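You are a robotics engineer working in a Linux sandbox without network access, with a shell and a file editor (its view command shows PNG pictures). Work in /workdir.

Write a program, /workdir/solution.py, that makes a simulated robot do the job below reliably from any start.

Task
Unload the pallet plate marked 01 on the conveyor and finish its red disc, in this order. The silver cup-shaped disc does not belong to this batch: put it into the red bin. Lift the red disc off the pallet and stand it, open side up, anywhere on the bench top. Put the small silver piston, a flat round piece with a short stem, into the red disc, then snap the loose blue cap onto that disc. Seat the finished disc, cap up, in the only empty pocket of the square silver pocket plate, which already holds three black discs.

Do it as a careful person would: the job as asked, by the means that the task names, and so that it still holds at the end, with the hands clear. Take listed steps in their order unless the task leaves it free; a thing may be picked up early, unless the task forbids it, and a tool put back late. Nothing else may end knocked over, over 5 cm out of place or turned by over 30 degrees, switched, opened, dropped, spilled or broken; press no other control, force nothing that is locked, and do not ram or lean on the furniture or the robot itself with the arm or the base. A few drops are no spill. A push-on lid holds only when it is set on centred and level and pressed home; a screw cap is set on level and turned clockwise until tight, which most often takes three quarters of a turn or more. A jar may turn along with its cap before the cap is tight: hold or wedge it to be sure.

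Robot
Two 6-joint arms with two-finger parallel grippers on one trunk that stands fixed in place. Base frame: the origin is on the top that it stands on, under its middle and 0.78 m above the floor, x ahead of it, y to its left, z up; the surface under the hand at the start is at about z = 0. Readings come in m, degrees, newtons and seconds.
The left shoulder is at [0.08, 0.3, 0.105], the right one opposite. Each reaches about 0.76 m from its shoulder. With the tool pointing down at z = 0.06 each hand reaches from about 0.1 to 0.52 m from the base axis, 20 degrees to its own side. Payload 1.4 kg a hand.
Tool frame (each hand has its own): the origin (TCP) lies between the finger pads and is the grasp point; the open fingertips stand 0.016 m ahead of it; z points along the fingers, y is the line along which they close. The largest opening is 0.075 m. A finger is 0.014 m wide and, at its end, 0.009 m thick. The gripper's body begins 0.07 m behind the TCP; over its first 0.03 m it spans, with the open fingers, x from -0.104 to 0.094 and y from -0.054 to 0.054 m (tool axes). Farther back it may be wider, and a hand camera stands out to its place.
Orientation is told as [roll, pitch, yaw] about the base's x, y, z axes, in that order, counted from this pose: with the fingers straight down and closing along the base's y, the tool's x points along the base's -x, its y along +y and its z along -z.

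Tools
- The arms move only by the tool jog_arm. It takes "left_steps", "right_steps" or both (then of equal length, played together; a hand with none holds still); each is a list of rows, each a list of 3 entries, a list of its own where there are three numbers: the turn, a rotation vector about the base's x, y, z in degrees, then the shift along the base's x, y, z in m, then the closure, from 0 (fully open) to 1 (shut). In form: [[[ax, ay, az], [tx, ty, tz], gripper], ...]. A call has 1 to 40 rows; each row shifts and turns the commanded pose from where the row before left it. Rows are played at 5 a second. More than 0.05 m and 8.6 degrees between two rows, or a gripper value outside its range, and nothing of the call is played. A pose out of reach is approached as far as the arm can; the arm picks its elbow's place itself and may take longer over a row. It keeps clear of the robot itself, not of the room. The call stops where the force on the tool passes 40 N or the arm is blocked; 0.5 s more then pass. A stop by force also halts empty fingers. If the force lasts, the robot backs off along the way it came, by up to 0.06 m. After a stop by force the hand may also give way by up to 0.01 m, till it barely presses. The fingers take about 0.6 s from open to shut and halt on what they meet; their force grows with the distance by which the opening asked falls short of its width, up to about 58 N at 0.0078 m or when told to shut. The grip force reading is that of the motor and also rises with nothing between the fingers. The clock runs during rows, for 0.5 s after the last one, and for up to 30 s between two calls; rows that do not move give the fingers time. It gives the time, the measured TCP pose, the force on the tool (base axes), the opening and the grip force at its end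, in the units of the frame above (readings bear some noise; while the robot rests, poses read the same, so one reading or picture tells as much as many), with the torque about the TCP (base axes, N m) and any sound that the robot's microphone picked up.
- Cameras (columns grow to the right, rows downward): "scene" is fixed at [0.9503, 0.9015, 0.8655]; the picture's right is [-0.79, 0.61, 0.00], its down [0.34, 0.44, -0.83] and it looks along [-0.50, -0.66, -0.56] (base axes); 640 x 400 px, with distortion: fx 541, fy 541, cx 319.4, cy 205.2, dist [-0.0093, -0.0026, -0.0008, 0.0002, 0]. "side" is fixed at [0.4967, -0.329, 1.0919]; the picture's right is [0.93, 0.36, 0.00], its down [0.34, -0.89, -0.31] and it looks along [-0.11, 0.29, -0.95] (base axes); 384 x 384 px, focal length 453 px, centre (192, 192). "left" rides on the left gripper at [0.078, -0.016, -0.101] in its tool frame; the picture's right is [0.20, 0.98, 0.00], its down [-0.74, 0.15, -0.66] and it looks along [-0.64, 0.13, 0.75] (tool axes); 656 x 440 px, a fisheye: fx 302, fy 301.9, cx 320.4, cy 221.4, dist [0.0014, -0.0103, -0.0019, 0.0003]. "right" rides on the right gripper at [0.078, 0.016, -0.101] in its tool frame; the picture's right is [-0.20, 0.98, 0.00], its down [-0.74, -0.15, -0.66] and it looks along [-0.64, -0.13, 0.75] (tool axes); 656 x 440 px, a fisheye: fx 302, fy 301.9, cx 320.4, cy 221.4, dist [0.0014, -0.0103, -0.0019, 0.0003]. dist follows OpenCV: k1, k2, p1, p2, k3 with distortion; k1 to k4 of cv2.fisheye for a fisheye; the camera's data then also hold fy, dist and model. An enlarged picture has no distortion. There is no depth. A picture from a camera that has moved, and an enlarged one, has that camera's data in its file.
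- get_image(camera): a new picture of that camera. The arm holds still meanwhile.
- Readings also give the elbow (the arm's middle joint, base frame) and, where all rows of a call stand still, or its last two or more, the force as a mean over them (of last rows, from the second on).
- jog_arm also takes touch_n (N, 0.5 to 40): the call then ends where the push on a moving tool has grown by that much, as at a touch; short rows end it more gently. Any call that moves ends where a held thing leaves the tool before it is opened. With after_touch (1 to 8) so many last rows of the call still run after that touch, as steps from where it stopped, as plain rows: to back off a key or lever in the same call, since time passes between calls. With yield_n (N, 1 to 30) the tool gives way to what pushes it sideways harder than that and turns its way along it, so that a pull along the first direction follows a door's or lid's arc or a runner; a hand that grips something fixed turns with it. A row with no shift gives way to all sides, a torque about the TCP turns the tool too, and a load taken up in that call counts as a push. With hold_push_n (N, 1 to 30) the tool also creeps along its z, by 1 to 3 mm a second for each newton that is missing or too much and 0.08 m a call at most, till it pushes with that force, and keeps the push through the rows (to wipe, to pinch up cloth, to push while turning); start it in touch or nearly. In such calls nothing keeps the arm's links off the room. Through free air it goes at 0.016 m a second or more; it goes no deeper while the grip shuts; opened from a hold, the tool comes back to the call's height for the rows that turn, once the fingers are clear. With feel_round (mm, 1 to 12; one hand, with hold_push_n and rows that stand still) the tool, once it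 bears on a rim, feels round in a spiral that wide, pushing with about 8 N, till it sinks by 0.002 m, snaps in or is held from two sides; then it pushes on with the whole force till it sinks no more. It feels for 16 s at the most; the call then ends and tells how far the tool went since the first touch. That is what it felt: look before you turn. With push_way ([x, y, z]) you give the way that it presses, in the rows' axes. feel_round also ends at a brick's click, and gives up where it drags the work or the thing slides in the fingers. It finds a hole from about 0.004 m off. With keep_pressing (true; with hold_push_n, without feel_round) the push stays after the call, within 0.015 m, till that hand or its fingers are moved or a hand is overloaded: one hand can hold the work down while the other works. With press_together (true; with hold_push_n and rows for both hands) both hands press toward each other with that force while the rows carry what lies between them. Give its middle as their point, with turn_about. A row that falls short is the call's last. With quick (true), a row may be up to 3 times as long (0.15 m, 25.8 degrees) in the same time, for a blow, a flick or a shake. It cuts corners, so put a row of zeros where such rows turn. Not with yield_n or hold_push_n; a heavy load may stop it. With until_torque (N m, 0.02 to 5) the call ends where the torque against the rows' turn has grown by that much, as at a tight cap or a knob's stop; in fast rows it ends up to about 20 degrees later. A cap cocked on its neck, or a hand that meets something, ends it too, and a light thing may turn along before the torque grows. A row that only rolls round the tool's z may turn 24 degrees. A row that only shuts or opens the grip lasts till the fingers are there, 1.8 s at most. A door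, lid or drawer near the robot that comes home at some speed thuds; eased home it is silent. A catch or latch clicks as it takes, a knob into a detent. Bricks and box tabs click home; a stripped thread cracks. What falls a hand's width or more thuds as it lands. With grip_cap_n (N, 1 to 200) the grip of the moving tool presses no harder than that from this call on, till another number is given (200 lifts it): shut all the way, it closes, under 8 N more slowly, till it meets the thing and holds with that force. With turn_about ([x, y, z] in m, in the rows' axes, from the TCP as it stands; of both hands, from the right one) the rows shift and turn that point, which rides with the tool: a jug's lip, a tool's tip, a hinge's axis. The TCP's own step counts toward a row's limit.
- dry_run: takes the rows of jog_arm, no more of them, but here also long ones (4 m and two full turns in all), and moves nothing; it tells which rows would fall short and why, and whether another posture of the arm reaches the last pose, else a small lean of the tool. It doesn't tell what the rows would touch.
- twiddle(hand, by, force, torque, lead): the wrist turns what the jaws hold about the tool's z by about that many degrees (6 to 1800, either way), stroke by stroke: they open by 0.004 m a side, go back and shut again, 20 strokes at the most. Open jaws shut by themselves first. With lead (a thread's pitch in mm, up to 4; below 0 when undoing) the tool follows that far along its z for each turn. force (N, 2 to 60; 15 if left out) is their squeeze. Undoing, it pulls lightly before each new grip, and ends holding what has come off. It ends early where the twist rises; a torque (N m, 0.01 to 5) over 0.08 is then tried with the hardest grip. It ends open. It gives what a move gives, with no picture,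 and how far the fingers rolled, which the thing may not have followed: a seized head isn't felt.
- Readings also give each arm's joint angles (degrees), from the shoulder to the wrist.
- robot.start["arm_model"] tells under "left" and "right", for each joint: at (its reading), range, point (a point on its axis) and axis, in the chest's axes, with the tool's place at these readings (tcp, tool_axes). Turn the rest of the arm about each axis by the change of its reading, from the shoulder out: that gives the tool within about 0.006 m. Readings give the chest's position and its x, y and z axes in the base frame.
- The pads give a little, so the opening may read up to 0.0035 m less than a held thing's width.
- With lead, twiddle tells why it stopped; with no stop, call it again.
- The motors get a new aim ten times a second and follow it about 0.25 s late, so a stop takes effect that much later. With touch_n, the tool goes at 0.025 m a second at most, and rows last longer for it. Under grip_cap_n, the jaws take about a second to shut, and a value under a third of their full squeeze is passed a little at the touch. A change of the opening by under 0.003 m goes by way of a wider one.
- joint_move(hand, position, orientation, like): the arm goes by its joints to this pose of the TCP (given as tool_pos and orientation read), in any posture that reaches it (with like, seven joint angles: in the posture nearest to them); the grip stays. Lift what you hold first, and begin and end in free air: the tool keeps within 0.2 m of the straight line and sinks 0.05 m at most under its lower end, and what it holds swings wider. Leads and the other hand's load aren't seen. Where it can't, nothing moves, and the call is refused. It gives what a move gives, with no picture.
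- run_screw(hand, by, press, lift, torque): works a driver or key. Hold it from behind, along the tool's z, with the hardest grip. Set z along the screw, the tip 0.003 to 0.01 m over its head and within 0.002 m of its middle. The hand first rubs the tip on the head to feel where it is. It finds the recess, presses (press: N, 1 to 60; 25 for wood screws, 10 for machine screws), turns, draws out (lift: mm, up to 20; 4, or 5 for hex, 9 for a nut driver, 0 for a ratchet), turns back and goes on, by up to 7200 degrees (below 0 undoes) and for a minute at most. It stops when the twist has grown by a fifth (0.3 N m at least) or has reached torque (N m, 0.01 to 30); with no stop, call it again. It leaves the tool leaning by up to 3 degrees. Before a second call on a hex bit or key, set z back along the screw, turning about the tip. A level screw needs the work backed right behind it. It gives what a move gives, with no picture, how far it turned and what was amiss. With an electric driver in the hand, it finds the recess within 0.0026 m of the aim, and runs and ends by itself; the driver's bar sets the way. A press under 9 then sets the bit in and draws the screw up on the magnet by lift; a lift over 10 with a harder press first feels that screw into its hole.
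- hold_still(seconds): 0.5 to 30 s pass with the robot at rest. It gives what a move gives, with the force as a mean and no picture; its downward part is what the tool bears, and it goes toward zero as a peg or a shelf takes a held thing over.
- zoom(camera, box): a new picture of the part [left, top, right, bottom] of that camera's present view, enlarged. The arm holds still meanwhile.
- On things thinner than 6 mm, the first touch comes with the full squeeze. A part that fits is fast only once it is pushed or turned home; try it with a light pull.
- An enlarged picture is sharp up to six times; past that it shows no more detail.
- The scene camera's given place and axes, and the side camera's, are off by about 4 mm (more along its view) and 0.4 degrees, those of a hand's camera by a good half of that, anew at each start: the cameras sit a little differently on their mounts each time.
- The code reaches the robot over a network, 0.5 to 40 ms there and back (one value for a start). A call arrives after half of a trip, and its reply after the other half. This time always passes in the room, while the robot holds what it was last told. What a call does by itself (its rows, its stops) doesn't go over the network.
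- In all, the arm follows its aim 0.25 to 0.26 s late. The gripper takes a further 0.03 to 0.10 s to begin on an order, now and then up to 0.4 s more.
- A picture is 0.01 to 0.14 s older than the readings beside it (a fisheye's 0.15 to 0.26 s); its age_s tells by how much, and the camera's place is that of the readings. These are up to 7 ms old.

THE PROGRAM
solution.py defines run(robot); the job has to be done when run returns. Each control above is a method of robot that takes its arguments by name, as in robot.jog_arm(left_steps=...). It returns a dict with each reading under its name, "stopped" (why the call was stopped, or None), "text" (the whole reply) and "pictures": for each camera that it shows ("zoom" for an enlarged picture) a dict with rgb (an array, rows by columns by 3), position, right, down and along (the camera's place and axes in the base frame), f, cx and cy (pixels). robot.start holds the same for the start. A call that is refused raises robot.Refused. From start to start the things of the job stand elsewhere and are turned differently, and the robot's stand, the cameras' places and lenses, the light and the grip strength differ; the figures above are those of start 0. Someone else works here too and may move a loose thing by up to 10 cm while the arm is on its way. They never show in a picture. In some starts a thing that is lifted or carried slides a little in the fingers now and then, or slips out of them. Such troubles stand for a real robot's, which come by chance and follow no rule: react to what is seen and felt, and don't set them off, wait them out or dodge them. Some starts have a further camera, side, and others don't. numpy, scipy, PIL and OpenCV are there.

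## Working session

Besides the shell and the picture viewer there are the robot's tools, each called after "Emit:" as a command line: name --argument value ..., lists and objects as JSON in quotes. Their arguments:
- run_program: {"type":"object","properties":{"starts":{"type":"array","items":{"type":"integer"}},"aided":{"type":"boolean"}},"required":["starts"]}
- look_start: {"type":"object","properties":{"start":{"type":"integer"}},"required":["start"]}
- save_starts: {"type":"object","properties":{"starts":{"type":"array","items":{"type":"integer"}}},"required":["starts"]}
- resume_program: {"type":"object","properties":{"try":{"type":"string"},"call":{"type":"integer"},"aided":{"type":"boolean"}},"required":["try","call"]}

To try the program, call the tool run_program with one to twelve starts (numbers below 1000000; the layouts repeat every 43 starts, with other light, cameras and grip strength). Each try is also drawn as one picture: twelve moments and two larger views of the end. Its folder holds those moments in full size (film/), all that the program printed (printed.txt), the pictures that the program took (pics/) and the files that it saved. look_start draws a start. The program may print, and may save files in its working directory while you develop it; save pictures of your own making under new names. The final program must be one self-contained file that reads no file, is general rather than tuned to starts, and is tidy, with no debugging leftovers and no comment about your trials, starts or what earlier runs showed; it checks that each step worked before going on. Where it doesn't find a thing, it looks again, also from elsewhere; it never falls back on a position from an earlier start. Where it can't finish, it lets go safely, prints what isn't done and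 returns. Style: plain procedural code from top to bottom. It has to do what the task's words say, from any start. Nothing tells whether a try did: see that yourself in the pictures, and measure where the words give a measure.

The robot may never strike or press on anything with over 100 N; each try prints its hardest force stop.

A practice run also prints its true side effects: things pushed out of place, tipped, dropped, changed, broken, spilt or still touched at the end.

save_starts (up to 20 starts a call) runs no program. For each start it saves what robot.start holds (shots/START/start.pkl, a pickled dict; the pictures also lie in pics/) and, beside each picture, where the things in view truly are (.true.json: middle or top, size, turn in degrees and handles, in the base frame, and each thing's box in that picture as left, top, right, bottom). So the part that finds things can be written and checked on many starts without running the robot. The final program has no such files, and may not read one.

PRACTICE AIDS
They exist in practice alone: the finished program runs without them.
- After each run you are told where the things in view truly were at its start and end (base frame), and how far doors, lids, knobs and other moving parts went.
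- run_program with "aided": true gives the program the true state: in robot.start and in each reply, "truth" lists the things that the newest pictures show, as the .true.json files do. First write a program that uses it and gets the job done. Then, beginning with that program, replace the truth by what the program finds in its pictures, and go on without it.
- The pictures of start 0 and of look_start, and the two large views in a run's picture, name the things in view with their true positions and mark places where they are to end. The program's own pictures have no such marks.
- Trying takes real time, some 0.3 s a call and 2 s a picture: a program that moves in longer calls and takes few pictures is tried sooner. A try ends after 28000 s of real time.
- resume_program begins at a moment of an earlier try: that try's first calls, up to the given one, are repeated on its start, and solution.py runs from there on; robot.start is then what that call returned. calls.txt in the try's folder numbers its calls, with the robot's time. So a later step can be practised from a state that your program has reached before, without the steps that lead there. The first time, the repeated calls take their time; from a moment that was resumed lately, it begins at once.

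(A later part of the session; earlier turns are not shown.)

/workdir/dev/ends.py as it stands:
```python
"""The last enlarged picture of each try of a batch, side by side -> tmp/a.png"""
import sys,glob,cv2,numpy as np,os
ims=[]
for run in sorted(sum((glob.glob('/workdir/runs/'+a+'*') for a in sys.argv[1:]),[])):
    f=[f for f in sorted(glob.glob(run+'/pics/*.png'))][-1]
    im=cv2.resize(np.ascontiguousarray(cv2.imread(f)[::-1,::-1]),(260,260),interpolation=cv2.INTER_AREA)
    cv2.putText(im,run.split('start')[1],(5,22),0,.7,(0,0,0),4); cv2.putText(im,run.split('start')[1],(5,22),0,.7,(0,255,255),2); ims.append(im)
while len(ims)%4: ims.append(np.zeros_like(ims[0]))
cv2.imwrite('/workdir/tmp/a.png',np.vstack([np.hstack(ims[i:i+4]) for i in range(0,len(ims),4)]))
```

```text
truly, parts that move: conveyor stop button slides from 0 (shut) to 4 (open) mm: -0 at the start, -0 to -0 on the way, -0 at the end; emergency stop slides from 0 (shut) to 8 (open) mm: 0 at the start, 0 to 0 on the way, 0 at the end; conveyor start button slides from 0 (shut) to 4 (open) mm: -0 at the start, -0 to -0 on the way, -0 at the end; belt speed dial turns from -45 (shut) to 45 (open) degrees: 0 at the start, 0 to 0 on the way, 0 at the end; destination switch turns from -45 (shut) to 45 (open) degrees: -45 at the start, -45 to -45 on the way, -45 at the end; main switch turns from 0 (shut) to 90 (open) degrees: 90 at the start, 90 to 90 on the way, 90 at the end; pallet gate slides from 0 (shut) to 24 (open) mm: 0 at the start, 0 to 0 on the way, 0 at the end; measure button slides from 0 (shut) to 4 (open) mm: -0 at the start, -0 to -0 on the way, -0 at the end

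start 1027: the program ran to its end; ended at 565 s after 361 calls; force stops 0; side effects: none; picture: runs/067_start1027/film.png
truly, at the start (base frame, m): disc middle [0.564, -0.115, 0.161], turned 0.0 degrees; rejects bin middle [0.456, -0.079, 0.025], turned 122.0 degrees; disc middle [0.564, 0.011, 0.161], turned 0.0 degrees; work bench top [0.225, 0.3, 0.0], turned 0.0 degrees; piston middle [0.238, 0.316, 0.008], turned 145.0 degrees; silver plate second pocket top [0.347, 0.166, 0.008], turned 0.0 degrees; conveyor stop button middle [0.432, 0.299, 0.06], slid to -0.0 (shut 0.0, open 0.004); conveyor start button middle [0.432, 0.338, 0.06], slid to -0.0 (shut 0.0, open 0.004); emergency stop middle [0.49, 0.299, 0.081], slid to 0.0 (shut 0.0, open 0.008); belt speed dial middle [0.441, 0.385, 0.064], turned to 0.0 degrees (shut -45.0, open 45.0); cap middle [0.413, 0.166, 0.031], turned 0.0 degrees; disc middle [0.413, 0.166, 0.019], turned 0.0 degrees; destination switch middle [0.443, 0.453, 0.064], turned to -45.0 degrees (shut -45.0, open 45.0); main switch middle [0.496, 0.453, 0.064], turned to 90.0 degrees (shut 0.0, open 90.0); pocket plate middle [0.38, 0.133, 0.008], turned 0.0 degrees; disc middle [0.413, 0.1, 0.019], turned 0.0 degrees
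truly, at the end (base frame, m): disc middle [0.45, -0.079, 0.016], turned 72.0 degrees; rejects bin middle [0.456, -0.079, 0.025], turned 122.0 degrees; disc middle [0.346, 0.166, 0.021], turned 37.0 degrees; work bench top [0.225, 0.3, 0.0], turned 0.0 degrees; piston middle [0.345, 0.166, 0.021], turned 127.0 degrees; silver plate second pocket top [0.347, 0.166, 0.008], turned 0.0 degrees; disc tray middle [0.265, 0.45, 0.008], turned 0.0 degrees; destination switch middle [0.443, 0.453, 0.064], turned to -45.0 degrees (shut -45.0, open 45.0); belt speed dial middle [0.441, 0.385, 0.064], turned to 0.0 degrees (shut -45.0, open 45.0); conveyor start button middle [0.432, 0.338, 0.06], slid to -0.0 (shut 0.0, open 0.004); pallet gate middle [0.471, 0.55, 0.135], slid to 0.0 (shut 0.0, open 0.024); conveyor stop button middle [0.432, 0.299, 0.06], slid to -0.0 (shut 0.0, open 0.004); main switch middle [0.496, 0.453, 0.064], turned to 90.0 degrees (shut 0.0, open 90.0); emergency stop middle [0.49, 0.299, 0.081], slid to 0.0 (shut 0.0, open 0.008); cap middle [0.346, 0.166, 0.033], turned 26.0 degrees; cap middle [0.413, 0.166, 0.031], turned 0.0 degrees
truly, parts that move: conveyor stop button slides from 0 (shut) to 4 (open) mm: -0 at the start, -0 to -0 on the way, -0 at the end; conveyor start button slides from 0 (shut) to 4 (open) mm: -0 at the start, -0 to -0 on the way, -0 at the end; emergency stop slides from 0 (shut) to 8 (open) mm: 0 at the start, 0 to 0 on the way, 0 at the end; belt speed dial turns from -45 (shut) to 45 (open) degrees: 0 at the start, 0 to 0 on the way, 0 at the end; destination switch turns from -45 (shut) to 45 (open) degrees: -45 at the start, -45 to -45 on the way, -45 at the end; main switch turns from 0 (shut) to 90 (open) degrees: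 90 at the start, 90 to 90 on the way, 90 at the end; pallet gate slides from 0 (shut) to 24 (open) mm: 0 at the start, 0 to 0 on the way, 0 at the end; measure button slides from 0 (shut) to 4 (open) mm: -0 at the start, -0 to -0 on the way, -0 at the end
Trying again: put the piston into the red disc
Slipped from the fingers: piston
Trying again: put the piston into the red disc

start 1028: the program ran to its end; ended at 462 s after 261 calls; force stops 0; side effects: none; picture: runs/067_start1028/film.png
truly, at the start (base frame, m): disc middle [0.564, -0.015, 0.161], turned 0.0 degrees; rejects bin middle [0.39, -0.117, 0.025], turned 22.0 degrees; disc middle [0.564, 0.111, 0.161], turned 0.0 degrees; work bench top [0.225, 0.4, 0.0], turned 0.0 degrees; piston middle [0.131, 0.204, 0.008], turned -79.0 degrees; silver plate second pocket top [0.31, 0.123, 0.008], turned 0.0 degrees; conveyor stop button middle [0.432, 0.399, 0.06], slid to -0.0 (shut 0.0, open 0.004); emergency stop middle [0.49, 0.399, 0.081], slid to 0.0 (shut 0.0, open 0.008); conveyor start button middle [0.432, 0.438, 0.06], slid to -0.0 (shut 0.0, open 0.004); cap middle [0.376, 0.123, 0.031], turned 0.0 degrees; belt speed dial middle [0.441, 0.485, 0.064], turned to 0.0 degrees (shut -45.0, open 45.0); disc middle [0.376, 0.123, 0.019], turned 0.0 degrees; parts scale middle [0.588, -0.35, 0.009], turned 0.0 degrees; pocket plate middle [0.343, 0.09, 0.008], turned 0.0 degrees; disc middle [0.376, 0.057, 0.019], turned 0.0 degrees; destination switch middle [0.443, 0.553, 0.064], turned to -45.0 degrees (shut -45.0, open 45.0)
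truly, at the end (base frame, m): disc middle [0.388, -0.097, 0.016], turned -35.0 degrees; rejects bin middle [0.39, -0.117, 0.025], turned 22.0 degrees; disc middle [0.309, 0.124, 0.021], turned -20.0 degrees; work bench top [0.225, 0.4, 0.0], turned 0.0 degrees; piston middle [0.309, 0.124, 0.021], turned -155.0 degrees; silver plate second pocket top [0.31, 0.123, 0.008], turned 0.0 degrees; disc tray middle [0.265, 0.55, 0.008], turned 0.0 degrees; conveyor start button middle [0.432, 0.438, 0.06], slid to -0.0 (shut 0.0, open 0.004); conveyor stop button middle [0.432, 0.399, 0.06], slid to -0.0 (shut 0.0, open 0.004); belt speed dial middle [0.441, 0.485, 0.064], turned to 0.0 degrees (shut -45.0, open 45.0); destination switch middle [0.443, 0.553, 0.064], turned to -45.0 degrees (shut -45.0, open 45.0); emergency stop middle [0.49, 0.399, 0.081], slid to 0.0 (shut 0.0, open 0.008); main switch middle [0.496, 0.553, 0.064], turned to 90.0 degrees (shut 0.0, open 90.0); pallet gate middle [0.471, 0.65, 0.135], slid to 0.0 (shut 0.0, open 0.024); cap middle [0.309, 0.124, 0.033], turned 31.0 degrees; measure button middle [0.336, 0.76, 0.027], slid to -0.0 (shut 0.0, open 0.004)
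truly, parts that move: conveyor stop button slides from 0 (shut) to 4 (open) mm: -0 at the start, -0 to -0 on the way, -0 at the end; emergency stop slides from 0 (shut) to 8 (open) mm: 0 at the start, 0 to 0 on the way, 0 at the end; conveyor start button slides from 0 (shut) to 4 (open) mm: -0 at the start, -0 to -0 on the way, -0 at the end; belt speed dial turns from -45 (shut) to 45 (open) degrees: 0 at the start, 0 to 0 on the way, 0 at the end; destination switch turns from -45 (shut) to 45 (open) degrees: -45 at the start, -45 to -45 on the way, -45 at the end; parts scale tare button slides from 0 (shut) to 2 (open) mm: -0 at the start, -0 to -0 on the way, -0 at the end; main switch turns from 0 (shut) to 90 (open) degrees: 90 at the start, 90 to 90 on the way, 90 at the end; pallet gate slides from 0 (shut) to 24 (open) mm: 0 at the start, 0 to 0 on the way, 0 at the end
Trying again: put the silver disc into the red bin

start 1029: the program ran to its end; ended at 785 s after 339 calls; force stops 0; side effects: none; picture: runs/067_start1029/film.png
truly, at the start (base frame, m): disc middle [0.564, -0.065, 0.161], turned 0.0 degrees; rejects bin middle [0.399, -0.284, 0.025], turned -162.0 degrees; disc middle [0.564, 0.061, 0.161], turned 0.0 degrees; work bench top [0.225, 0.35, 0.0], turned 0.0 degrees; piston middle [0.246, 0.009, 0.008], turned 116.0 degrees; silver plate second pocket top [0.347, 0.026, 0.008], turned 0.0 degrees; conveyor stop button middle [0.432, 0.349, 0.06], slid to -0.0 (shut 0.0, open 0.004); emergency stop middle [0.49, 0.349, 0.081], slid to 0.0 (shut 0.0, open 0.008); conveyor start button middle [0.432, 0.388, 0.06], slid to -0.0 (shut 0.0, open 0.004); belt speed dial middle [0.441, 0.435, 0.064], turned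 to 0.0 degrees (shut -45.0, open 45.0); destination switch middle [0.443, 0.503, 0.064], turned to -45.0 degrees (shut -45.0, open 45.0); cap middle [0.25, -0.167, 0.004], turned 0.0 degrees; main switch middle [0.496, 0.503, 0.064], turned to 90.0 degrees (shut 0.0, open 90.0); parts scale middle [0.588, -0.4, 0.009], turned 0.0 degrees; disc tray middle [0.265, 0.5, 0.008], turned 0.0 degrees; disc middle [0.413, -0.04, 0.019], turned 0.0 degrees
truly, at the end (base frame, m): disc middle [0.394, -0.283, 0.016], turned -15.0 degrees; rejects bin middle [0.399, -0.284, 0.025], turned -162.0 degrees; disc middle [0.347, 0.024, 0.021], turned 20.0 degrees; work bench top [0.225, 0.35, 0.0], turned 0.0 degrees; piston middle [0.347, 0.024, 0.021], turned 140.0 degrees; silver plate second pocket top [0.347, 0.025, 0.008], turned 0.0 degrees; disc tray middle [0.265, 0.5, 0.008], turned 0.0 degrees; conveyor start button middle [0.432, 0.388, 0.06], slid to -0.0 (shut 0.0, open 0.004); conveyor stop button middle [0.432, 0.349, 0.06], slid to -0.0 (shut 0.0, open 0.004); destination switch middle [0.443, 0.503, 0.064], turned to -45.0 degrees (shut -45.0, open 45.0); pallet gate middle [0.471, 0.6, 0.135], slid to 0.0 (shut 0.0, open 0.024); emergency stop middle [0.49, 0.349, 0.081], slid to 0.0 (shut 0.0, open 0.008); main switch middle [0.496, 0.503, 0.064], turned to 90.0 degrees (shut 0.0, open 90.0); parts scale middle [0.588, -0.4, 0.009], turned 0.0 degrees; parts scale tare button middle [0.64, -0.462, 0.019], slid to -0.0 (shut 0.0, open 0.002)
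truly, parts that move: conveyor stop button slides from 0 (shut) to 4 (open) mm: -0 at the start, -0 to -0 on the way, -0 at the end; emergency stop slides from 0 (shut) to 8 (open) mm: 0 at the start, 0 to 0 on the way, 0 at the end; conveyor start button slides from 0 (shut) to 4 (open) mm: -0 at the start, -0 to -0 on the way, -0 at the end; belt speed dial turns from -45 (shut) to 45 (open) degrees: 0 at the start, 0 to 0 on the way, 0 at the end; destination switch turns from -45 (shut) to 45 (open) degrees: -45 at the start, -45 to -45 on the way, -45 at the end; main switch turns from 0 (shut) to 90 (open) degrees: 90 at the start, 90 to 90 on the way, 90 at the end; pallet gate slides from 0 (shut) to 24 (open) mm: 0 at the start, 0 to 0 on the way, 0 at the end; measure button slides from 0 (shut) to 4 (open) mm: -0 at the start, -0 to -0 on the way, -0 at the end
Slipped from the fingers: silver disc
Trying again: put the silver disc into the red bin
Slipped from the fingers: silver disc
Trying again: put the silver disc into the red bin
Slipped from the fingers: red disc
Trying again: stand the red disc on the bench

start 1030: the program ran to its end; ended at 389 s after 234 calls; force stops 0; side effects: none; picture: runs/067_start1030/film.png
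truly, at the start (base frame, m): disc middle [0.564, -0.015, 0.161], turned 0.0 degrees; rejects bin middle [0.404, -0.256, 0.025], turned -100.0 degrees; disc middle [0.564, 0.111, 0.161], turned 0.0 degrees; work bench top [0.225, 0.4, 0.0], turned 0.0 degrees; piston middle [0.338, 0.16, 0.008], turned -121.0 degrees; silver plate second pocket top [0.496, 0.123, 0.008], turned 0.0 degrees; conveyor stop button middle [0.432, 0.399, 0.06], slid to -0.0 (shut 0.0, open 0.004); emergency stop middle [0.49, 0.399, 0.081], slid to 0.0 (shut 0.0, open 0.008); conveyor start button middle [0.432, 0.438, 0.06], slid to -0.0 (shut 0.0, open 0.004); belt speed dial middle [0.441, 0.485, 0.064], turned to 0.0 degrees (shut -45.0, open 45.0); parts scale middle [0.588, -0.35, 0.009], turned 0.0 degrees; cap middle [0.562, 0.123, 0.031], turned 0.0 degrees; cap middle [0.399, -0.07, 0.004], turned 0.0 degrees; disc middle [0.562, 0.123, 0.019], turned 0.0 degrees; destination switch middle [0.443, 0.553, 0.064], turned to -45.0 degrees (shut -45.0, open 45.0); pocket plate middle [0.529, 0.09, 0.008], turned 0.0 degrees
truly, at the end (base frame, m): disc middle [0.391, -0.262, 0.016], turned -18.0 degrees; rejects bin middle [0.404, -0.256, 0.025], turned -100.0 degrees; disc middle [0.494, 0.123, 0.021], turned -7.0 degrees; work bench top [0.225, 0.4, 0.0], turned 0.0 degrees; piston middle [0.494, 0.123, 0.021], turned -127.0 degrees; silver plate second pocket top [0.496, 0.123, 0.008], turned 0.0 degrees; disc tray middle [0.265, 0.55, 0.008], turned 0.0 degrees; conveyor start button middle [0.432, 0.438, 0.06], slid to -0.0 (shut 0.0, open 0.004); conveyor stop button middle [0.432, 0.399, 0.06], slid to -0.0 (shut 0.0, open 0.004); belt speed dial middle [0.441,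 0.485, 0.064], turned to 0.0 degrees (shut -45.0, open 45.0); destination switch middle [0.443, 0.553, 0.064], turned to -45.0 degrees (shut -45.0, open 45.0); emergency stop middle [0.49, 0.399, 0.081], slid to 0.0 (shut 0.0, open 0.008); main switch middle [0.496, 0.553, 0.064], turned to 90.0 degrees (shut 0.0, open 90.0); pallet gate middle [0.471, 0.65, 0.135], slid to 0.0 (shut 0.0, open 0.024); parts scale middle [0.588, -0.35, 0.009], turned 0.0 degrees; cap middle [0.494, 0.123, 0.033], turned 22.0 degrees
truly, parts that move: conveyor stop button slides from 0 (shut) to 4 (open) mm: -0 at the start, -0 to -0 on the way, -0 at the end; emergency stop slides from 0 (shut) to 8 (open) mm: 0 at the start, 0 to 0 on the way, 0 at the end; conveyor start button slides from 0 (shut) to 4 (open) mm: -0 at the start, -0 to -0 on the way, -0 at the end; belt speed dial turns from -45 (shut) to 45 (open) degrees: 0 at the start, 0 to 0 on the way, 0 at the end; destination switch turns from -45 (shut) to 45 (open) degrees: -45 at the start, -45 to -45 on the way, -45 at the end; main switch turns from 0 (shut) to 90 (open) degrees: 90 at the start, 90 to 90 on the way, 90 at the end; pallet gate slides from 0 (shut) to 24 (open) mm: 0 at the start, 0 to 0 on the way, 0 at the end; measure button slides from 0 (shut) to 4 (open) mm: -0 at the start, -0 to -0 on the way, -0 at the end
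Slipped from the fingers: cap
Trying again: snap the loose cap onto the red disc

start 1031: the program ran to its end; ended at 539 s after 274 calls; force stops 0; side effects: none; picture: runs/067_start1031/film.png
truly, at the start (base frame, m): disc middle [0.514, -0.015, 0.161], turned 0.0 degrees; rejects bin middle [0.194, -0.168, 0.025], turned 20.0 degrees; disc middle [0.514, 0.111, 0.161], turned 0.0 degrees; work bench top [0.175, 0.4, 0.0], turned 0.0 degrees; piston middle [0.225, 0.159, 0.008], turned 88.0 degrees; silver plate second pocket top [0.297, 0.174, 0.008], turned 0.0 degrees; emergency stop middle [0.44, 0.399, 0.081], slid to 0.0 (shut 0.0, open 0.008); conveyor stop button middle [0.382, 0.399, 0.06], slid to -0.0 (shut 0.0, open 0.004); conveyor start button middle [0.382, 0.438, 0.06], slid to -0.0 (shut 0.0, open 0.004); cap middle [0.363, 0.174, 0.031], turned 0.0 degrees; disc middle [0.363, 0.174, 0.019], turned 0.0 degrees; parts scale middle [0.538, -0.35, 0.009], turned 0.0 degrees; belt speed dial middle [0.391, 0.485, 0.064], turned to 0.0 degrees (shut -45.0, open 45.0); pocket plate middle [0.33, 0.141, 0.008], turned 0.0 degrees; disc middle [0.363, 0.108, 0.019], turned 0.0 degrees; disc middle [0.297, 0.108, 0.019], turned 0.0 degrees
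truly, at the end (base frame, m): disc middle [0.199, -0.173, 0.016], turned 87.0 degrees; rejects bin middle [0.194, -0.169, 0.025], turned 20.0 degrees; disc middle [0.296, 0.175, 0.021], turned 3.0 degrees; work bench top [0.175, 0.4, 0.0], turned 0.0 degrees; piston middle [0.295, 0.175, 0.021], turned 146.0 degrees; silver plate second pocket top [0.297, 0.174, 0.008], turned 0.0 degrees; conveyor start button middle [0.382, 0.438, 0.06], slid to -0.0 (shut 0.0, open 0.004); conveyor stop button middle [0.382, 0.399, 0.06], slid to -0.0 (shut 0.0, open 0.004); belt speed dial middle [0.391, 0.485, 0.064], turned to 0.0 degrees (shut -45.0, open 45.0); disc tray middle [0.215, 0.55, 0.008], turned 0.0 degrees; destination switch middle [0.393, 0.553, 0.064], turned to -45.0 degrees (shut -45.0, open 45.0); emergency stop middle [0.44, 0.399, 0.081], slid to 0.0 (shut 0.0, open 0.008); main switch middle [0.446, 0.553, 0.064], turned to 90.0 degrees (shut 0.0, open 90.0); pallet gate middle [0.421, 0.65, 0.135], slid to 0.0 (shut 0.0, open 0.024); cap middle [0.296, 0.175, 0.033], turned 27.0 degrees; cap middle [0.363, 0.174, 0.031], turned 0.0 degrees
truly, parts that move: emergency stop slides from 0 (shut) to 8 (open) mm: 0 at the start, 0 to 0 on the way, 0 at the end; conveyor stop button slides from 0 (shut) to 4 (open) mm: -0 at the start, -0 to -0 on the way, -0 at the end; conveyor start button slides from 0 (shut) to 4 (open) mm: -0 at the start, -0 to -0 on the way, -0 at the end; belt speed dial turns from -45 (shut) to 45 (open) degrees: 0 at the start, 0 to 0 on the way, 0 at the end; parts scale tare button slides from 0 (shut) to 2 (open) mm: -0 at the start, -0 to -0 on the way, -0 at the end; destination switch turns from -45 (shut) to 45 (open)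 degrees: -45 at the start, -45 to -45 on the way, -45 at the end; main switch turns from 0 (shut) to 90 (open) degrees: 90 at the start, 90 to 90 on the way, 90 at the end; pallet gate slides from 0 (shut) to 24 (open) mm: 0 at the start, 0 to 0 on the way, 0 at the end
Slipped from the fingers: silver disc
Trying again: put the silver disc into the red bin
Slipped from the fingers: silver disc
Trying again: put the silver disc into the red bin
```

```bash
cd /workdir && md5sum solution.py tmp/final_067.py && python dev/ends.py 067 && ls
```

```text
a7e596fd93a56a2ea70d585f6c79532f  solution.py
a7e596fd93a56a2ea70d585f6c79532f  tmp/final_067.py
build.sh
dev
pics
runs
shots
solution.py
src
src_028
src_062
start0
tmp
```

View /workdir/tmp/a.png

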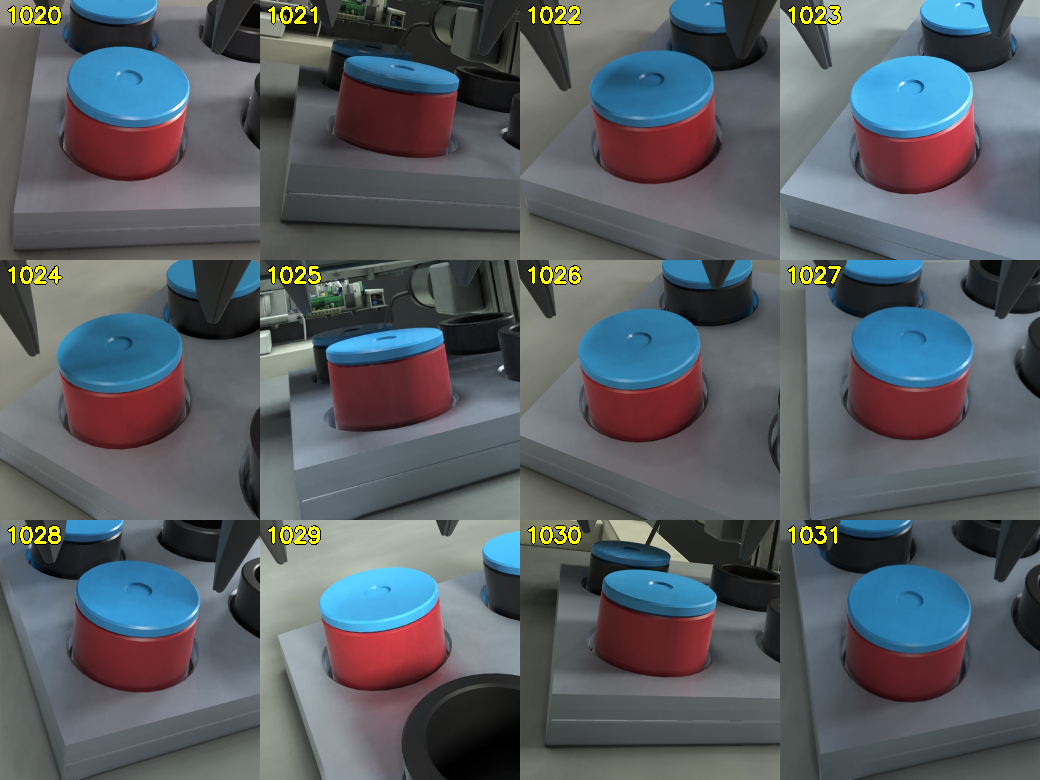

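Emit:
run_program --starts '[1032,1033,1034,1035,1036,1037,1038,1039,1040,1041,1042,1043]'

```text
start 1032: the program ran to its end; ended at 428 s after 261 calls; force stops 0; side effects: none; picture: runs/068_start1032/film.png
truly, at the start (base frame, m): disc middle [0.564, -0.015, 0.161], turned 0.0 degrees; rejects bin middle [0.306, -0.375, 0.025], turned 162.0 degrees; disc middle [0.564, 0.111, 0.161], turned 0.0 degrees; work bench top [0.225, 0.4, 0.0], turned 0.0 degrees; piston middle [0.416, 0.05, 0.008], turned 5.0 degrees; silver plate second pocket top [0.347, -0.049, 0.008], turned 0.0 degrees; conveyor stop button middle [0.432, 0.399, 0.06], slid to -0.0 (shut 0.0, open 0.004); conveyor start button middle [0.432, 0.438, 0.06], slid to -0.0 (shut 0.0, open 0.004); belt speed dial middle [0.441, 0.485, 0.064], turned to 0.0 degrees (shut -45.0, open 45.0); cap middle [0.25, -0.242, 0.004], turned 0.0 degrees; disc middle [0.413, -0.115, 0.019], turned 0.0 degrees; disc middle [0.347, -0.115, 0.019], turned 0.0 degrees; parts scale middle [0.588, -0.35, 0.009], turned 0.0 degrees; pocket plate middle [0.38, -0.082, 0.008], turned 0.0 degrees; destination switch middle [0.443, 0.553, 0.064], turned to -45.0 degrees (shut -45.0, open 45.0); cap middle [0.413, -0.049, 0.031], turned 0.0 degrees
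truly, at the end (base frame, m): disc middle [0.284, -0.366, 0.016], turned -50.0 degrees; rejects bin middle [0.306, -0.375, 0.025], turned 162.0 degrees; disc middle [0.346, -0.049, 0.021], turned -63.0 degrees; work bench top [0.225, 0.4, 0.0], turned 0.0 degrees; piston middle [0.345, -0.05, 0.021], turned -34.0 degrees; silver plate second pocket top [0.347, -0.049, 0.008], turned 0.0 degrees; disc tray middle [0.265, 0.55, 0.008], turned 0.0 degrees; conveyor stop button middle [0.432, 0.399, 0.06], slid to -0.0 (shut 0.0, open 0.004); disc middle [0.347, -0.115, 0.019], turned 0.0 degrees; disc middle [0.413, -0.115, 0.019], turned 0.0 degrees; parts scale middle [0.588, -0.35, 0.009], turned 0.0 degrees; pocket plate middle [0.38, -0.082, 0.008], turned 0.0 degrees; cap middle [0.346, -0.049, 0.033], turned -17.0 degrees
truly, parts that move: conveyor stop button slides from 0 (shut) to 4 (open) mm: -0 at the start, -0 to -0 on the way, -0 at the end; conveyor start button slides from 0 (shut) to 4 (open) mm: -0 at the start, -0 to -0 on the way, -0 at the end; belt speed dial turns from -45 (shut) to 45 (open) degrees: 0 at the start, 0 to 0 on the way, 0 at the end; destination switch turns from -45 (shut) to 45 (open) degrees: -45 at the start, -45 to -45 on the way, -45 at the end; emergency stop slides from 0 (shut) to 8 (open) mm: 0 at the start, 0 to 0 on the way, 0 at the end; main switch turns from 0 (shut) to 90 (open) degrees: 90 at the start, 90 to 90 on the way, 90 at the end; pallet gate slides from 0 (shut) to 24 (open) mm: 0 at the start, 0 to 0 on the way, 0 at the end; measure button slides from 0 (shut) to 4 (open) mm: -0 at the start, -0 to -0 on the way, -0 at the end
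Trying again: snap the loose cap onto the red disc

start 1033: the program ran to its end; ended at 360 s after 220 calls; force stops 0; side effects: none; picture: runs/068_start1033/film.png
truly, at the start (base frame, m): disc middle [0.564, -0.015, 0.161], turned 0.0 degrees; rejects bin middle [0.479, -0.17, 0.025], turned 171.0 degrees; disc middle [0.564, 0.111, 0.161], turned 0.0 degrees; work bench top [0.225, 0.4, 0.0], turned 0.0 degrees; piston middle [0.404, 0.262, 0.008], turned -87.0 degrees; silver plate second pocket top [0.53, 0.123, 0.008], turned 0.0 degrees; conveyor stop button middle [0.432, 0.399, 0.06], slid to -0.0 (shut 0.0, open 0.004); emergency stop middle [0.49, 0.399, 0.081], slid to 0.0 (shut 0.0, open 0.008); conveyor start button middle [0.432, 0.438, 0.06], slid to -0.0 (shut 0.0, open 0.004); belt speed dial middle [0.441, 0.485, 0.064], turned to 0.0 degrees (shut -45.0, open 45.0); parts scale middle [0.588, -0.35, 0.009], turned 0.0 degrees; cap middle [0.433, -0.07, 0.004], turned 0.0 degrees; destination switch middle [0.443, 0.553, 0.064], turned to -45.0 degrees (shut -45.0, open 45.0); main switch middle [0.496, 0.553, 0.064], turned to 90.0 degrees (shut 0.0, open 90.0); cap middle [0.596, 0.123, 0.031], turned 0.0 degrees; parts scale tare button middle [0.64, -0.412, 0.019], slid to -0.0 (shut 0.0, open 0.002)
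truly, at the end (base frame, m): disc middle [0.476, -0.169, 0.016], turned -11.0 degrees; rejects bin middle [0.479, -0.17, 0.025], turned 171.0 degrees; disc middle [0.529, 0.124, 0.021], turned 16.0 degrees; work bench top [0.225, 0.4, 0.0], turned 0.0 degrees; piston middle [0.528, 0.124, 0.021], turned -74.0 degrees; silver plate second pocket top [0.529, 0.123, 0.008], turned 0.0 degrees; disc tray middle [0.265, 0.55, 0.008], turned 0.0 degrees; conveyor start button middle [0.432, 0.438, 0.06], slid to -0.0 (shut 0.0, open 0.004); conveyor stop button middle [0.432, 0.399, 0.06], slid to -0.0 (shut 0.0, open 0.004); belt speed dial middle [0.441, 0.485, 0.064], turned to 0.0 degrees (shut -45.0, open 45.0); destination switch middle [0.443, 0.553, 0.064], turned to -45.0 degrees (shut -45.0, open 45.0); emergency stop middle [0.49, 0.399, 0.081], slid to 0.0 (shut 0.0, open 0.008); main switch middle [0.496, 0.553, 0.064], turned to 90.0 degrees (shut 0.0, open 90.0); pallet gate middle [0.471, 0.65, 0.135], slid to 0.0 (shut 0.0, open 0.024); parts scale middle [0.588, -0.35, 0.009], turned 0.0 degrees
truly, parts that move: conveyor stop button slides from 0 (shut) to 4 (open) mm: -0 at the start, -0 to -0 on the way, -0 at the end; emergency stop slides from 0 (shut) to 8 (open) mm: 0 at the start, 0 to 0 on the way, 0 at the end; conveyor start button slides from 0 (shut) to 4 (open) mm: -0 at the start, -0 to -0 on the way, -0 at the end; belt speed dial turns from -45 (shut) to 45 (open) degrees: 0 at the start, 0 to 0 on the way, 0 at the end; destination switch turns from -45 (shut) to 45 (open) degrees: -45 at the start, -45 to -45 on the way, -45 at the end; main switch turns from 0 (shut) to 90 (open) degrees: 90 at the start, 90 to 90 on the way, 90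 at the end; parts scale tare button slides from 0 (shut) to 2 (open) mm: -0 at the start, -0 to -0 on the way, -0 at the end; pallet gate slides from 0 (shut) to 24 (open) mm: 0 at the start, 0 to 0 on the way, 0 at the end
Trying again: put the piston into the red disc

start 1034: the program ran to its end; ended at 410 s after 247 calls; force stops 0; side effects: none; picture: runs/068_start1034/film.png
truly, at the start (base frame, m): disc middle [0.564, -0.065, 0.161], turned 0.0 degrees; rejects bin middle [0.384, -0.297, 0.025], turned -100.0 degrees; disc middle [0.564, 0.061, 0.161], turned 0.0 degrees; work bench top [0.225, 0.35, 0.0], turned 0.0 degrees; piston middle [0.278, 0.037, 0.008], turned 115.0 degrees; silver plate second pocket top [0.347, -0.056, 0.008], turned 0.0 degrees; conveyor stop button middle [0.432, 0.349, 0.06], slid to -0.0 (shut 0.0, open 0.004); emergency stop middle [0.49, 0.349, 0.081], slid to 0.0 (shut 0.0, open 0.008); conveyor start button middle [0.432, 0.388, 0.06], slid to -0.0 (shut 0.0, open 0.004); belt speed dial middle [0.441, 0.435, 0.064], turned to 0.0 degrees (shut -45.0, open 45.0); cap middle [0.25, -0.249, 0.004], turned 0.0 degrees; disc middle [0.413, -0.122, 0.019], turned 0.0 degrees; disc middle [0.347, -0.122, 0.019], turned 0.0 degrees; destination switch middle [0.443, 0.503, 0.064], turned to -45.0 degrees (shut -45.0, open 45.0); main switch middle [0.496, 0.503, 0.064], turned to 90.0 degrees (shut 0.0, open 90.0); pocket plate middle [0.38, -0.089, 0.008], turned 0.0 degrees
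truly, at the end (base frame, m): disc middle [0.374, -0.287, 0.016], turned -71.0 degrees; rejects bin middle [0.384, -0.297, 0.025], turned -100.0 degrees; disc middle [0.346, -0.057, 0.021], turned 2.0 degrees; work bench top [0.225, 0.35, 0.0], turned 0.0 degrees; piston middle [0.346, -0.057, 0.021], turned 111.0 degrees; silver plate second pocket top [0.347, -0.056, 0.008], turned 0.0 degrees; disc tray middle [0.265, 0.5, 0.008], turned 0.0 degrees; pallet gate middle [0.471, 0.6, 0.135], slid to 0.0 (shut 0.0, open 0.024); emergency stop middle [0.49, 0.349, 0.081], slid to 0.0 (shut 0.0, open 0.008); main switch middle [0.496, 0.503, 0.064], turned to 90.0 degrees (shut 0.0, open 90.0); disc middle [0.347, -0.122, 0.019], turned 0.0 degrees; disc middle [0.413, -0.122, 0.019], turned 0.0 degrees; parts scale middle [0.588, -0.4, 0.009], turned 0.0 degrees; pocket plate middle [0.38, -0.089, 0.008], turned 0.0 degrees; cap middle [0.346, -0.057, 0.033], turned 54.0 degrees
truly, parts that move: conveyor stop button slides from 0 (shut) to 4 (open) mm: -0 at the start, -0 to -0 on the way, -0 at the end; emergency stop slides from 0 (shut) to 8 (open) mm: 0 at the start, 0 to 0 on the way, 0 at the end; conveyor start button slides from 0 (shut) to 4 (open) mm: -0 at the start, -0 to -0 on the way, -0 at the end; belt speed dial turns from -45 (shut) to 45 (open) degrees: 0 at the start, 0 to 0 on the way, 0 at the end; destination switch turns from -45 (shut) to 45 (open) degrees: -45 at the start, -45 to -45 on the way, -45 at the end; main switch turns from 0 (shut) to 90 (open) degrees: 90 at the start, 90 to 90 on the way, 90 at the end; pallet gate slides from 0 (shut) to 24 (open) mm: 0 at the start, 0 to 0 on the way, 0 at the end; measure button slides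 from 0 (shut) to 4 (open) mm: -0 at the start, -0 to -0 on the way, -0 at the end
Trying again: put the piston into the red disc

start 1035: the program ran to its end; ended at 433 s after 252 calls; force stops 0; side effects: none; picture: runs/068_start1035/film.png
truly, at the start (base frame, m): disc middle [0.564, -0.165, 0.161], turned 0.0 degrees; rejects bin middle [0.567, -0.34, 0.025], turned 0.0 degrees; disc middle [0.564, -0.039, 0.161], turned 0.0 degrees; work bench top [0.225, 0.25, 0.0], turned 0.0 degrees; piston middle [0.414, 0.201, 0.008], turned 81.0 degrees; silver plate second pocket top [0.544, -0.027, 0.008], turned 0.0 degrees; conveyor start button middle [0.432, 0.288, 0.06], slid to -0.0 (shut 0.0, open 0.004); belt speed dial middle [0.441, 0.335, 0.064], turned to 0.0 degrees (shut -45.0, open 45.0); conveyor stop button middle [0.432, 0.249, 0.06], slid to -0.0 (shut 0.0, open 0.004); emergency stop middle [0.49, 0.249, 0.081], slid to 0.0 (shut 0.0, open 0.008); destination switch middle [0.443, 0.403, 0.064], turned to -45.0 degrees (shut -45.0, open 45.0); cap middle [0.447, -0.22, 0.004], turned 0.0 degrees; main switch middle [0.496, 0.403, 0.064], turned to 90.0 degrees (shut 0.0, open 90.0); disc tray middle [0.265, 0.4, 0.008], turned 0.0 degrees; pallet gate middle [0.471, 0.5, 0.135], slid to 0.0 (shut 0.0, open 0.024); disc middle [0.544, -0.093, 0.019], turned 0.0 degrees
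truly, at the end (base frame, m): disc middle [0.563, -0.341, 0.016], turned -19.0 degrees; rejects bin middle [0.567, -0.34, 0.025], turned 0.0 degrees; disc middle [0.539, -0.026, 0.021], turned -35.0 degrees; work bench top [0.225, 0.25, 0.0], turned 0.0 degrees; piston middle [0.539, -0.027, 0.021], turned -35.0 degrees; silver plate second pocket top [0.541, -0.027, 0.008], turned 1.0 degrees; disc tray middle [0.265, 0.4, 0.008], turned 0.0 degrees; destination switch middle [0.443, 0.403, 0.064], turned to -45.0 degrees (shut -45.0, open 45.0); pallet gate middle [0.471, 0.5, 0.135], slid to 0.0 (shut 0.0, open 0.024); belt speed dial middle [0.441, 0.335, 0.064], turned to 0.0 degrees (shut -45.0, open 45.0); conveyor start button middle [0.432, 0.288, 0.06], slid to -0.0 (shut 0.0, open 0.004); main switch middle [0.496, 0.403, 0.064], turned to 90.0 degrees (shut 0.0, open 90.0); conveyor stop button middle [0.432, 0.249, 0.06], slid to -0.0 (shut 0.0, open 0.004); emergency stop middle [0.49, 0.249, 0.081], slid to 0.0 (shut 0.0, open 0.008); press lever middle [0.435, 0.755, 0.32], turned to -0.0 degrees (shut 0.0, open 90.0); parts scale middle [0.588, -0.5, 0.009], turned 0.0 degrees
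truly, parts that move: conveyor start button slides from 0 (shut) to 4 (open) mm: -0 at the start, -0 to -0 on the way, -0 at the end; belt speed dial turns from -45 (shut) to 45 (open) degrees: 0 at the start, 0 to 0 on the way, 0 at the end; conveyor stop button slides from 0 (shut) to 4 (open) mm: -0 at the start, -0 to -0 on the way, -0 at the end; emergency stop slides from 0 (shut) to 8 (open) mm: 0 at the start, 0 to 0 on the way, 0 at the end; destination switch turns from -45 (shut) to 45 (open) degrees: -45 at the start, -45 to -45 on the way, -45 at the end; main switch turns from 0 (shut) to 90 (open) degrees: 90 at the start, 90 to 90 on the way, 90 at the end; pallet gate slides from 0 (shut) to 24 (open) mm: 0 at the start, 0 to 0 on the way, 0 at the end; measure button slides from 0 (shut) to 4 (open) mm: -0 at the start, -0 to -0 on the way, -0 at the end

start 1036: the program ran to its end; ended at 410 s after 254 calls; force stops 0; side effects: none; picture: runs/068_start1036/film.png
truly, at the start (base frame, m): disc middle [0.564, -0.015, 0.161], turned 0.0 degrees; rejects bin middle [0.422, -0.331, 0.025], turned -94.0 degrees; disc middle [0.564, 0.111, 0.161], turned 0.0 degrees; work bench top [0.225, 0.4, 0.0], turned 0.0 degrees; piston middle [0.257, 0.314, 0.008], turned -152.0 degrees; silver plate second pocket top [0.347, 0.086, 0.008], turned 0.0 degrees; conveyor stop button middle [0.432, 0.399, 0.06], slid to -0.0 (shut 0.0, open 0.004); emergency stop middle [0.49, 0.399, 0.081], slid to 0.0 (shut 0.0, open 0.008); conveyor start button middle [0.432, 0.438, 0.06], slid to -0.0 (shut 0.0, open 0.004); belt speed dial middle [0.441, 0.485, 0.064], turned to 0.0 degrees (shut -45.0, open 45.0); cap middle [0.413, 0.086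, 0.031], turned 0.0 degrees; parts scale middle [0.588, -0.35, 0.009], turned 0.0 degrees; disc middle [0.413, 0.086, 0.019], turned 0.0 degrees; destination switch middle [0.443, 0.553, 0.064], turned to -45.0 degrees (shut -45.0, open 45.0); pocket plate middle [0.38, 0.053, 0.008], turned 0.0 degrees; cap middle [0.25, -0.107, 0.004], turned 0.0 degrees
truly, at the end (base frame, m): disc middle [0.41, -0.323, 0.016], turned -33.0 degrees; rejects bin middle [0.422, -0.331, 0.025], turned -94.0 degrees; disc middle [0.347, 0.087, 0.021], turned -44.0 degrees; work bench top [0.225, 0.4, 0.0], turned 0.0 degrees; piston middle [0.347, 0.087, 0.021], turned -134.0 degrees; silver plate second pocket top [0.347, 0.086, 0.008], turned 0.0 degrees; disc tray middle [0.265, 0.55, 0.008], turned 0.0 degrees; belt speed dial middle [0.441, 0.485, 0.064], turned to 0.0 degrees (shut -45.0, open 45.0); destination switch middle [0.443, 0.553, 0.064], turned to -45.0 degrees (shut -45.0, open 45.0); main switch middle [0.496, 0.553, 0.064], turned to 90.0 degrees (shut 0.0, open 90.0); pallet gate middle [0.471, 0.65, 0.135], slid to 0.0 (shut 0.0, open 0.024); measure button middle [0.336, 0.76, 0.027], slid to -0.0 (shut 0.0, open 0.004); parts scale middle [0.588, -0.35, 0.009], turned 0.0 degrees; cap middle [0.347, 0.087, 0.033], turned 27.0 degrees; parts scale tare button middle [0.64, -0.412, 0.019], slid to -0.0 (shut 0.0, open 0.002); cap middle [0.413, 0.086, 0.031], turned 0.0 degrees
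truly, parts that move: conveyor stop button slides from 0 (shut) to 4 (open) mm: -0 at the start, -0 to -0 on the way, -0 at the end; emergency stop slides from 0 (shut) to 8 (open) mm: 0 at the start, 0 to 0 on the way, 0 at the end; conveyor start button slides from 0 (shut) to 4 (open) mm: -0 at the start, -0 to -0 on the way, -0 at the end; belt speed dial turns from -45 (shut) to 45 (open) degrees: 0 at the start, 0 to 0 on the way, 0 at the end; destination switch turns from -45 (shut) to 45 (open) degrees: -45 at the start, -45 to -45 on the way, -45 at the end; main switch turns from 0 (shut) to 90 (open) degrees: 90 at the start, 90 to 90 on the way, 90 at the end; pallet gate slides from 0 (shut) to 24 (open) mm: 0 at the start, 0 to 0 on the way, 0 at the end; measure button slides from 0 (shut) to 4 (open) mm: -0 at the start, -0 to -0 on the way, -0 at the end

start 1037: the program ran to its end; ended at 333 s after 200 calls; force stops 0; side effects: none; picture: runs/068_start1037/film.png
truly, at the start (base frame, m): disc middle [0.564, -0.065, 0.161], turned 0.0 degrees; rejects bin middle [0.383, -0.287, 0.025], turned -49.0 degrees; disc middle [0.564, 0.061, 0.161], turned 0.0 degrees; work bench top [0.225, 0.35, 0.0], turned 0.0 degrees; piston middle [0.206, 0.074, 0.008], turned 1.0 degrees; silver plate second pocket top [0.294, 0.073, 0.008], turned 0.0 degrees; conveyor stop button middle [0.432, 0.349, 0.06], slid to -0.0 (shut 0.0, open 0.004); emergency stop middle [0.49, 0.349, 0.081], slid to 0.0 (shut 0.0, open 0.008); conveyor start button middle [0.432, 0.388, 0.06], slid to -0.0 (shut 0.0, open 0.004); belt speed dial middle [0.441, 0.435, 0.064], turned to 0.0 degrees (shut -45.0, open 45.0); destination switch middle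 [0.443, 0.503, 0.064], turned to -45.0 degrees (shut -45.0, open 45.0); main switch middle [0.496, 0.503, 0.064], turned to 90.0 degrees (shut 0.0, open 90.0); parts scale middle [0.588, -0.4, 0.009], turned 0.0 degrees; cap middle [0.36, 0.073, 0.031], turned 0.0 degrees; disc middle [0.36, 0.073, 0.019], turned 0.0 degrees; disc tray middle [0.265, 0.5, 0.008], turned 0.0 degrees
truly, at the end (base frame, m): disc middle [0.373, -0.289, 0.016], turned -30.0 degrees; rejects bin middle [0.383, -0.287, 0.025], turned -49.0 degrees; disc middle [0.293, 0.074, 0.021], turned -29.0 degrees; work bench top [0.225, 0.35, 0.0], turned 0.0 degrees; piston middle [0.293, 0.074, 0.021], turned 19.0 degrees; silver plate second pocket top [0.294, 0.073, 0.008], turned 0.0 degrees; disc tray middle [0.265, 0.5, 0.008], turned 0.0 degrees; belt speed dial middle [0.441, 0.435, 0.064], turned to 0.0 degrees (shut -45.0, open 45.0); conveyor start button middle [0.432, 0.388, 0.06], slid to -0.0 (shut 0.0, open 0.004); pallet gate middle [0.471, 0.6, 0.135], slid to 0.0 (shut 0.0, open 0.024); emergency stop middle [0.49, 0.349, 0.081], slid to 0.0 (shut 0.0, open 0.008); cap middle [0.293, 0.074, 0.033], turned 29.0 degrees; parts scale middle [0.588, -0.4, 0.009], turned 0.0 degrees; cap middle [0.36, 0.073, 0.031], turned 0.0 degrees; disc middle [0.36, 0.073, 0.019], turned 0.0 degrees
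truly, parts that move: conveyor stop button slides from 0 (shut) to 4 (open) mm: -0 at the start, -0 to -0 on the way, -0 at the end; emergency stop slides from 0 (shut) to 8 (open) mm: 0 at the start, 0 to 0 on the way, 0 at the end; conveyor start button slides from 0 (shut) to 4 (open) mm: -0 at the start, -0 to -0 on the way, -0 at the end; belt speed dial turns from -45 (shut) to 45 (open) degrees: 0 at the start, 0 to 0 on the way, 0 at the end; destination switch turns from -45 (shut) to 45 (open) degrees: -45 at the start, -45 to -45 on the way, -45 at the end; main switch turns from 0 (shut) to 90 (open) degrees: 90 at the start, 90 to 90 on the way, 90 at the end; pallet gate slides from 0 (shut) to 24 (open) mm: 0 at the start, 0 to 0 on the way, 0 at the end; measure button slides from 0 (shut) to 4 (open) mm: -0 at the start, -0 to -0 on the way, -0 at the end

start 1038: the program ran to its end; ended at 485 s after 299 calls; force stops 0; side effects: none; picture: runs/068_start1038/film.png
truly, at the start (base frame, m): disc middle [0.564, -0.115, 0.161], turned 0.0 degrees; rejects bin middle [0.428, -0.161, 0.025], turned -63.0 degrees; disc middle [0.564, 0.011, 0.161], turned 0.0 degrees; work bench top [0.225, 0.3, 0.0], turned 0.0 degrees; piston middle [0.244, 0.232, 0.008], turned 3.0 degrees; silver plate second pocket top [0.347, 0.166, 0.008], turned 0.0 degrees; conveyor stop button middle [0.432, 0.299, 0.06], slid to -0.0 (shut 0.0, open 0.004); conveyor start button middle [0.432, 0.338, 0.06], slid to -0.0 (shut 0.0, open 0.004); emergency stop middle [0.49, 0.299, 0.081], slid to 0.0 (shut 0.0, open 0.008); belt speed dial middle [0.441, 0.385, 0.064], turned to 0.0 degrees (shut -45.0, open 45.0); cap middle [0.413, 0.166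, 0.031], turned 0.0 degrees; disc middle [0.413, 0.166, 0.019], turned 0.0 degrees; destination switch middle [0.443, 0.453, 0.064], turned to -45.0 degrees (shut -45.0, open 45.0); main switch middle [0.496, 0.453, 0.064], turned to 90.0 degrees (shut 0.0, open 90.0); pocket plate middle [0.38, 0.133, 0.008], turned 0.0 degrees; disc middle [0.413, 0.1, 0.019], turned 0.0 degrees
truly, at the end (base frame, m): disc middle [0.433, -0.151, 0.016], turned 77.0 degrees; rejects bin middle [0.428, -0.161, 0.025], turned -63.0 degrees; disc middle [0.346, 0.167, 0.021], turned 41.0 degrees; work bench top [0.225, 0.3, 0.0], turned 0.0 degrees; piston middle [0.346, 0.167, 0.021], turned 11.0 degrees; silver plate second pocket top [0.347, 0.166, 0.008], turned 0.0 degrees; disc tray middle [0.265, 0.45, 0.008], turned 0.0 degrees; destination switch middle [0.443, 0.453, 0.064], turned to -45.0 degrees (shut -45.0, open 45.0); belt speed dial middle [0.441, 0.385, 0.064], turned to 0.0 degrees (shut -45.0, open 45.0); conveyor start button middle [0.432, 0.338, 0.06], slid to -0.0 (shut 0.0, open 0.004); pallet gate middle [0.471, 0.55, 0.135], slid to 0.0 (shut 0.0, open 0.024); conveyor stop button middle [0.432, 0.299, 0.06], slid to -0.0 (shut 0.0, open 0.004); main switch middle [0.496, 0.453, 0.064], turned to 90.0 degrees (shut 0.0, open 90.0); measure button middle [0.336, 0.66, 0.027], slid to -0.0 (shut 0.0, open 0.004); emergency stop middle [0.49, 0.299, 0.081], slid to 0.0 (shut 0.0, open 0.008); cap middle [0.346, 0.167, 0.033], turned 22.0 degrees
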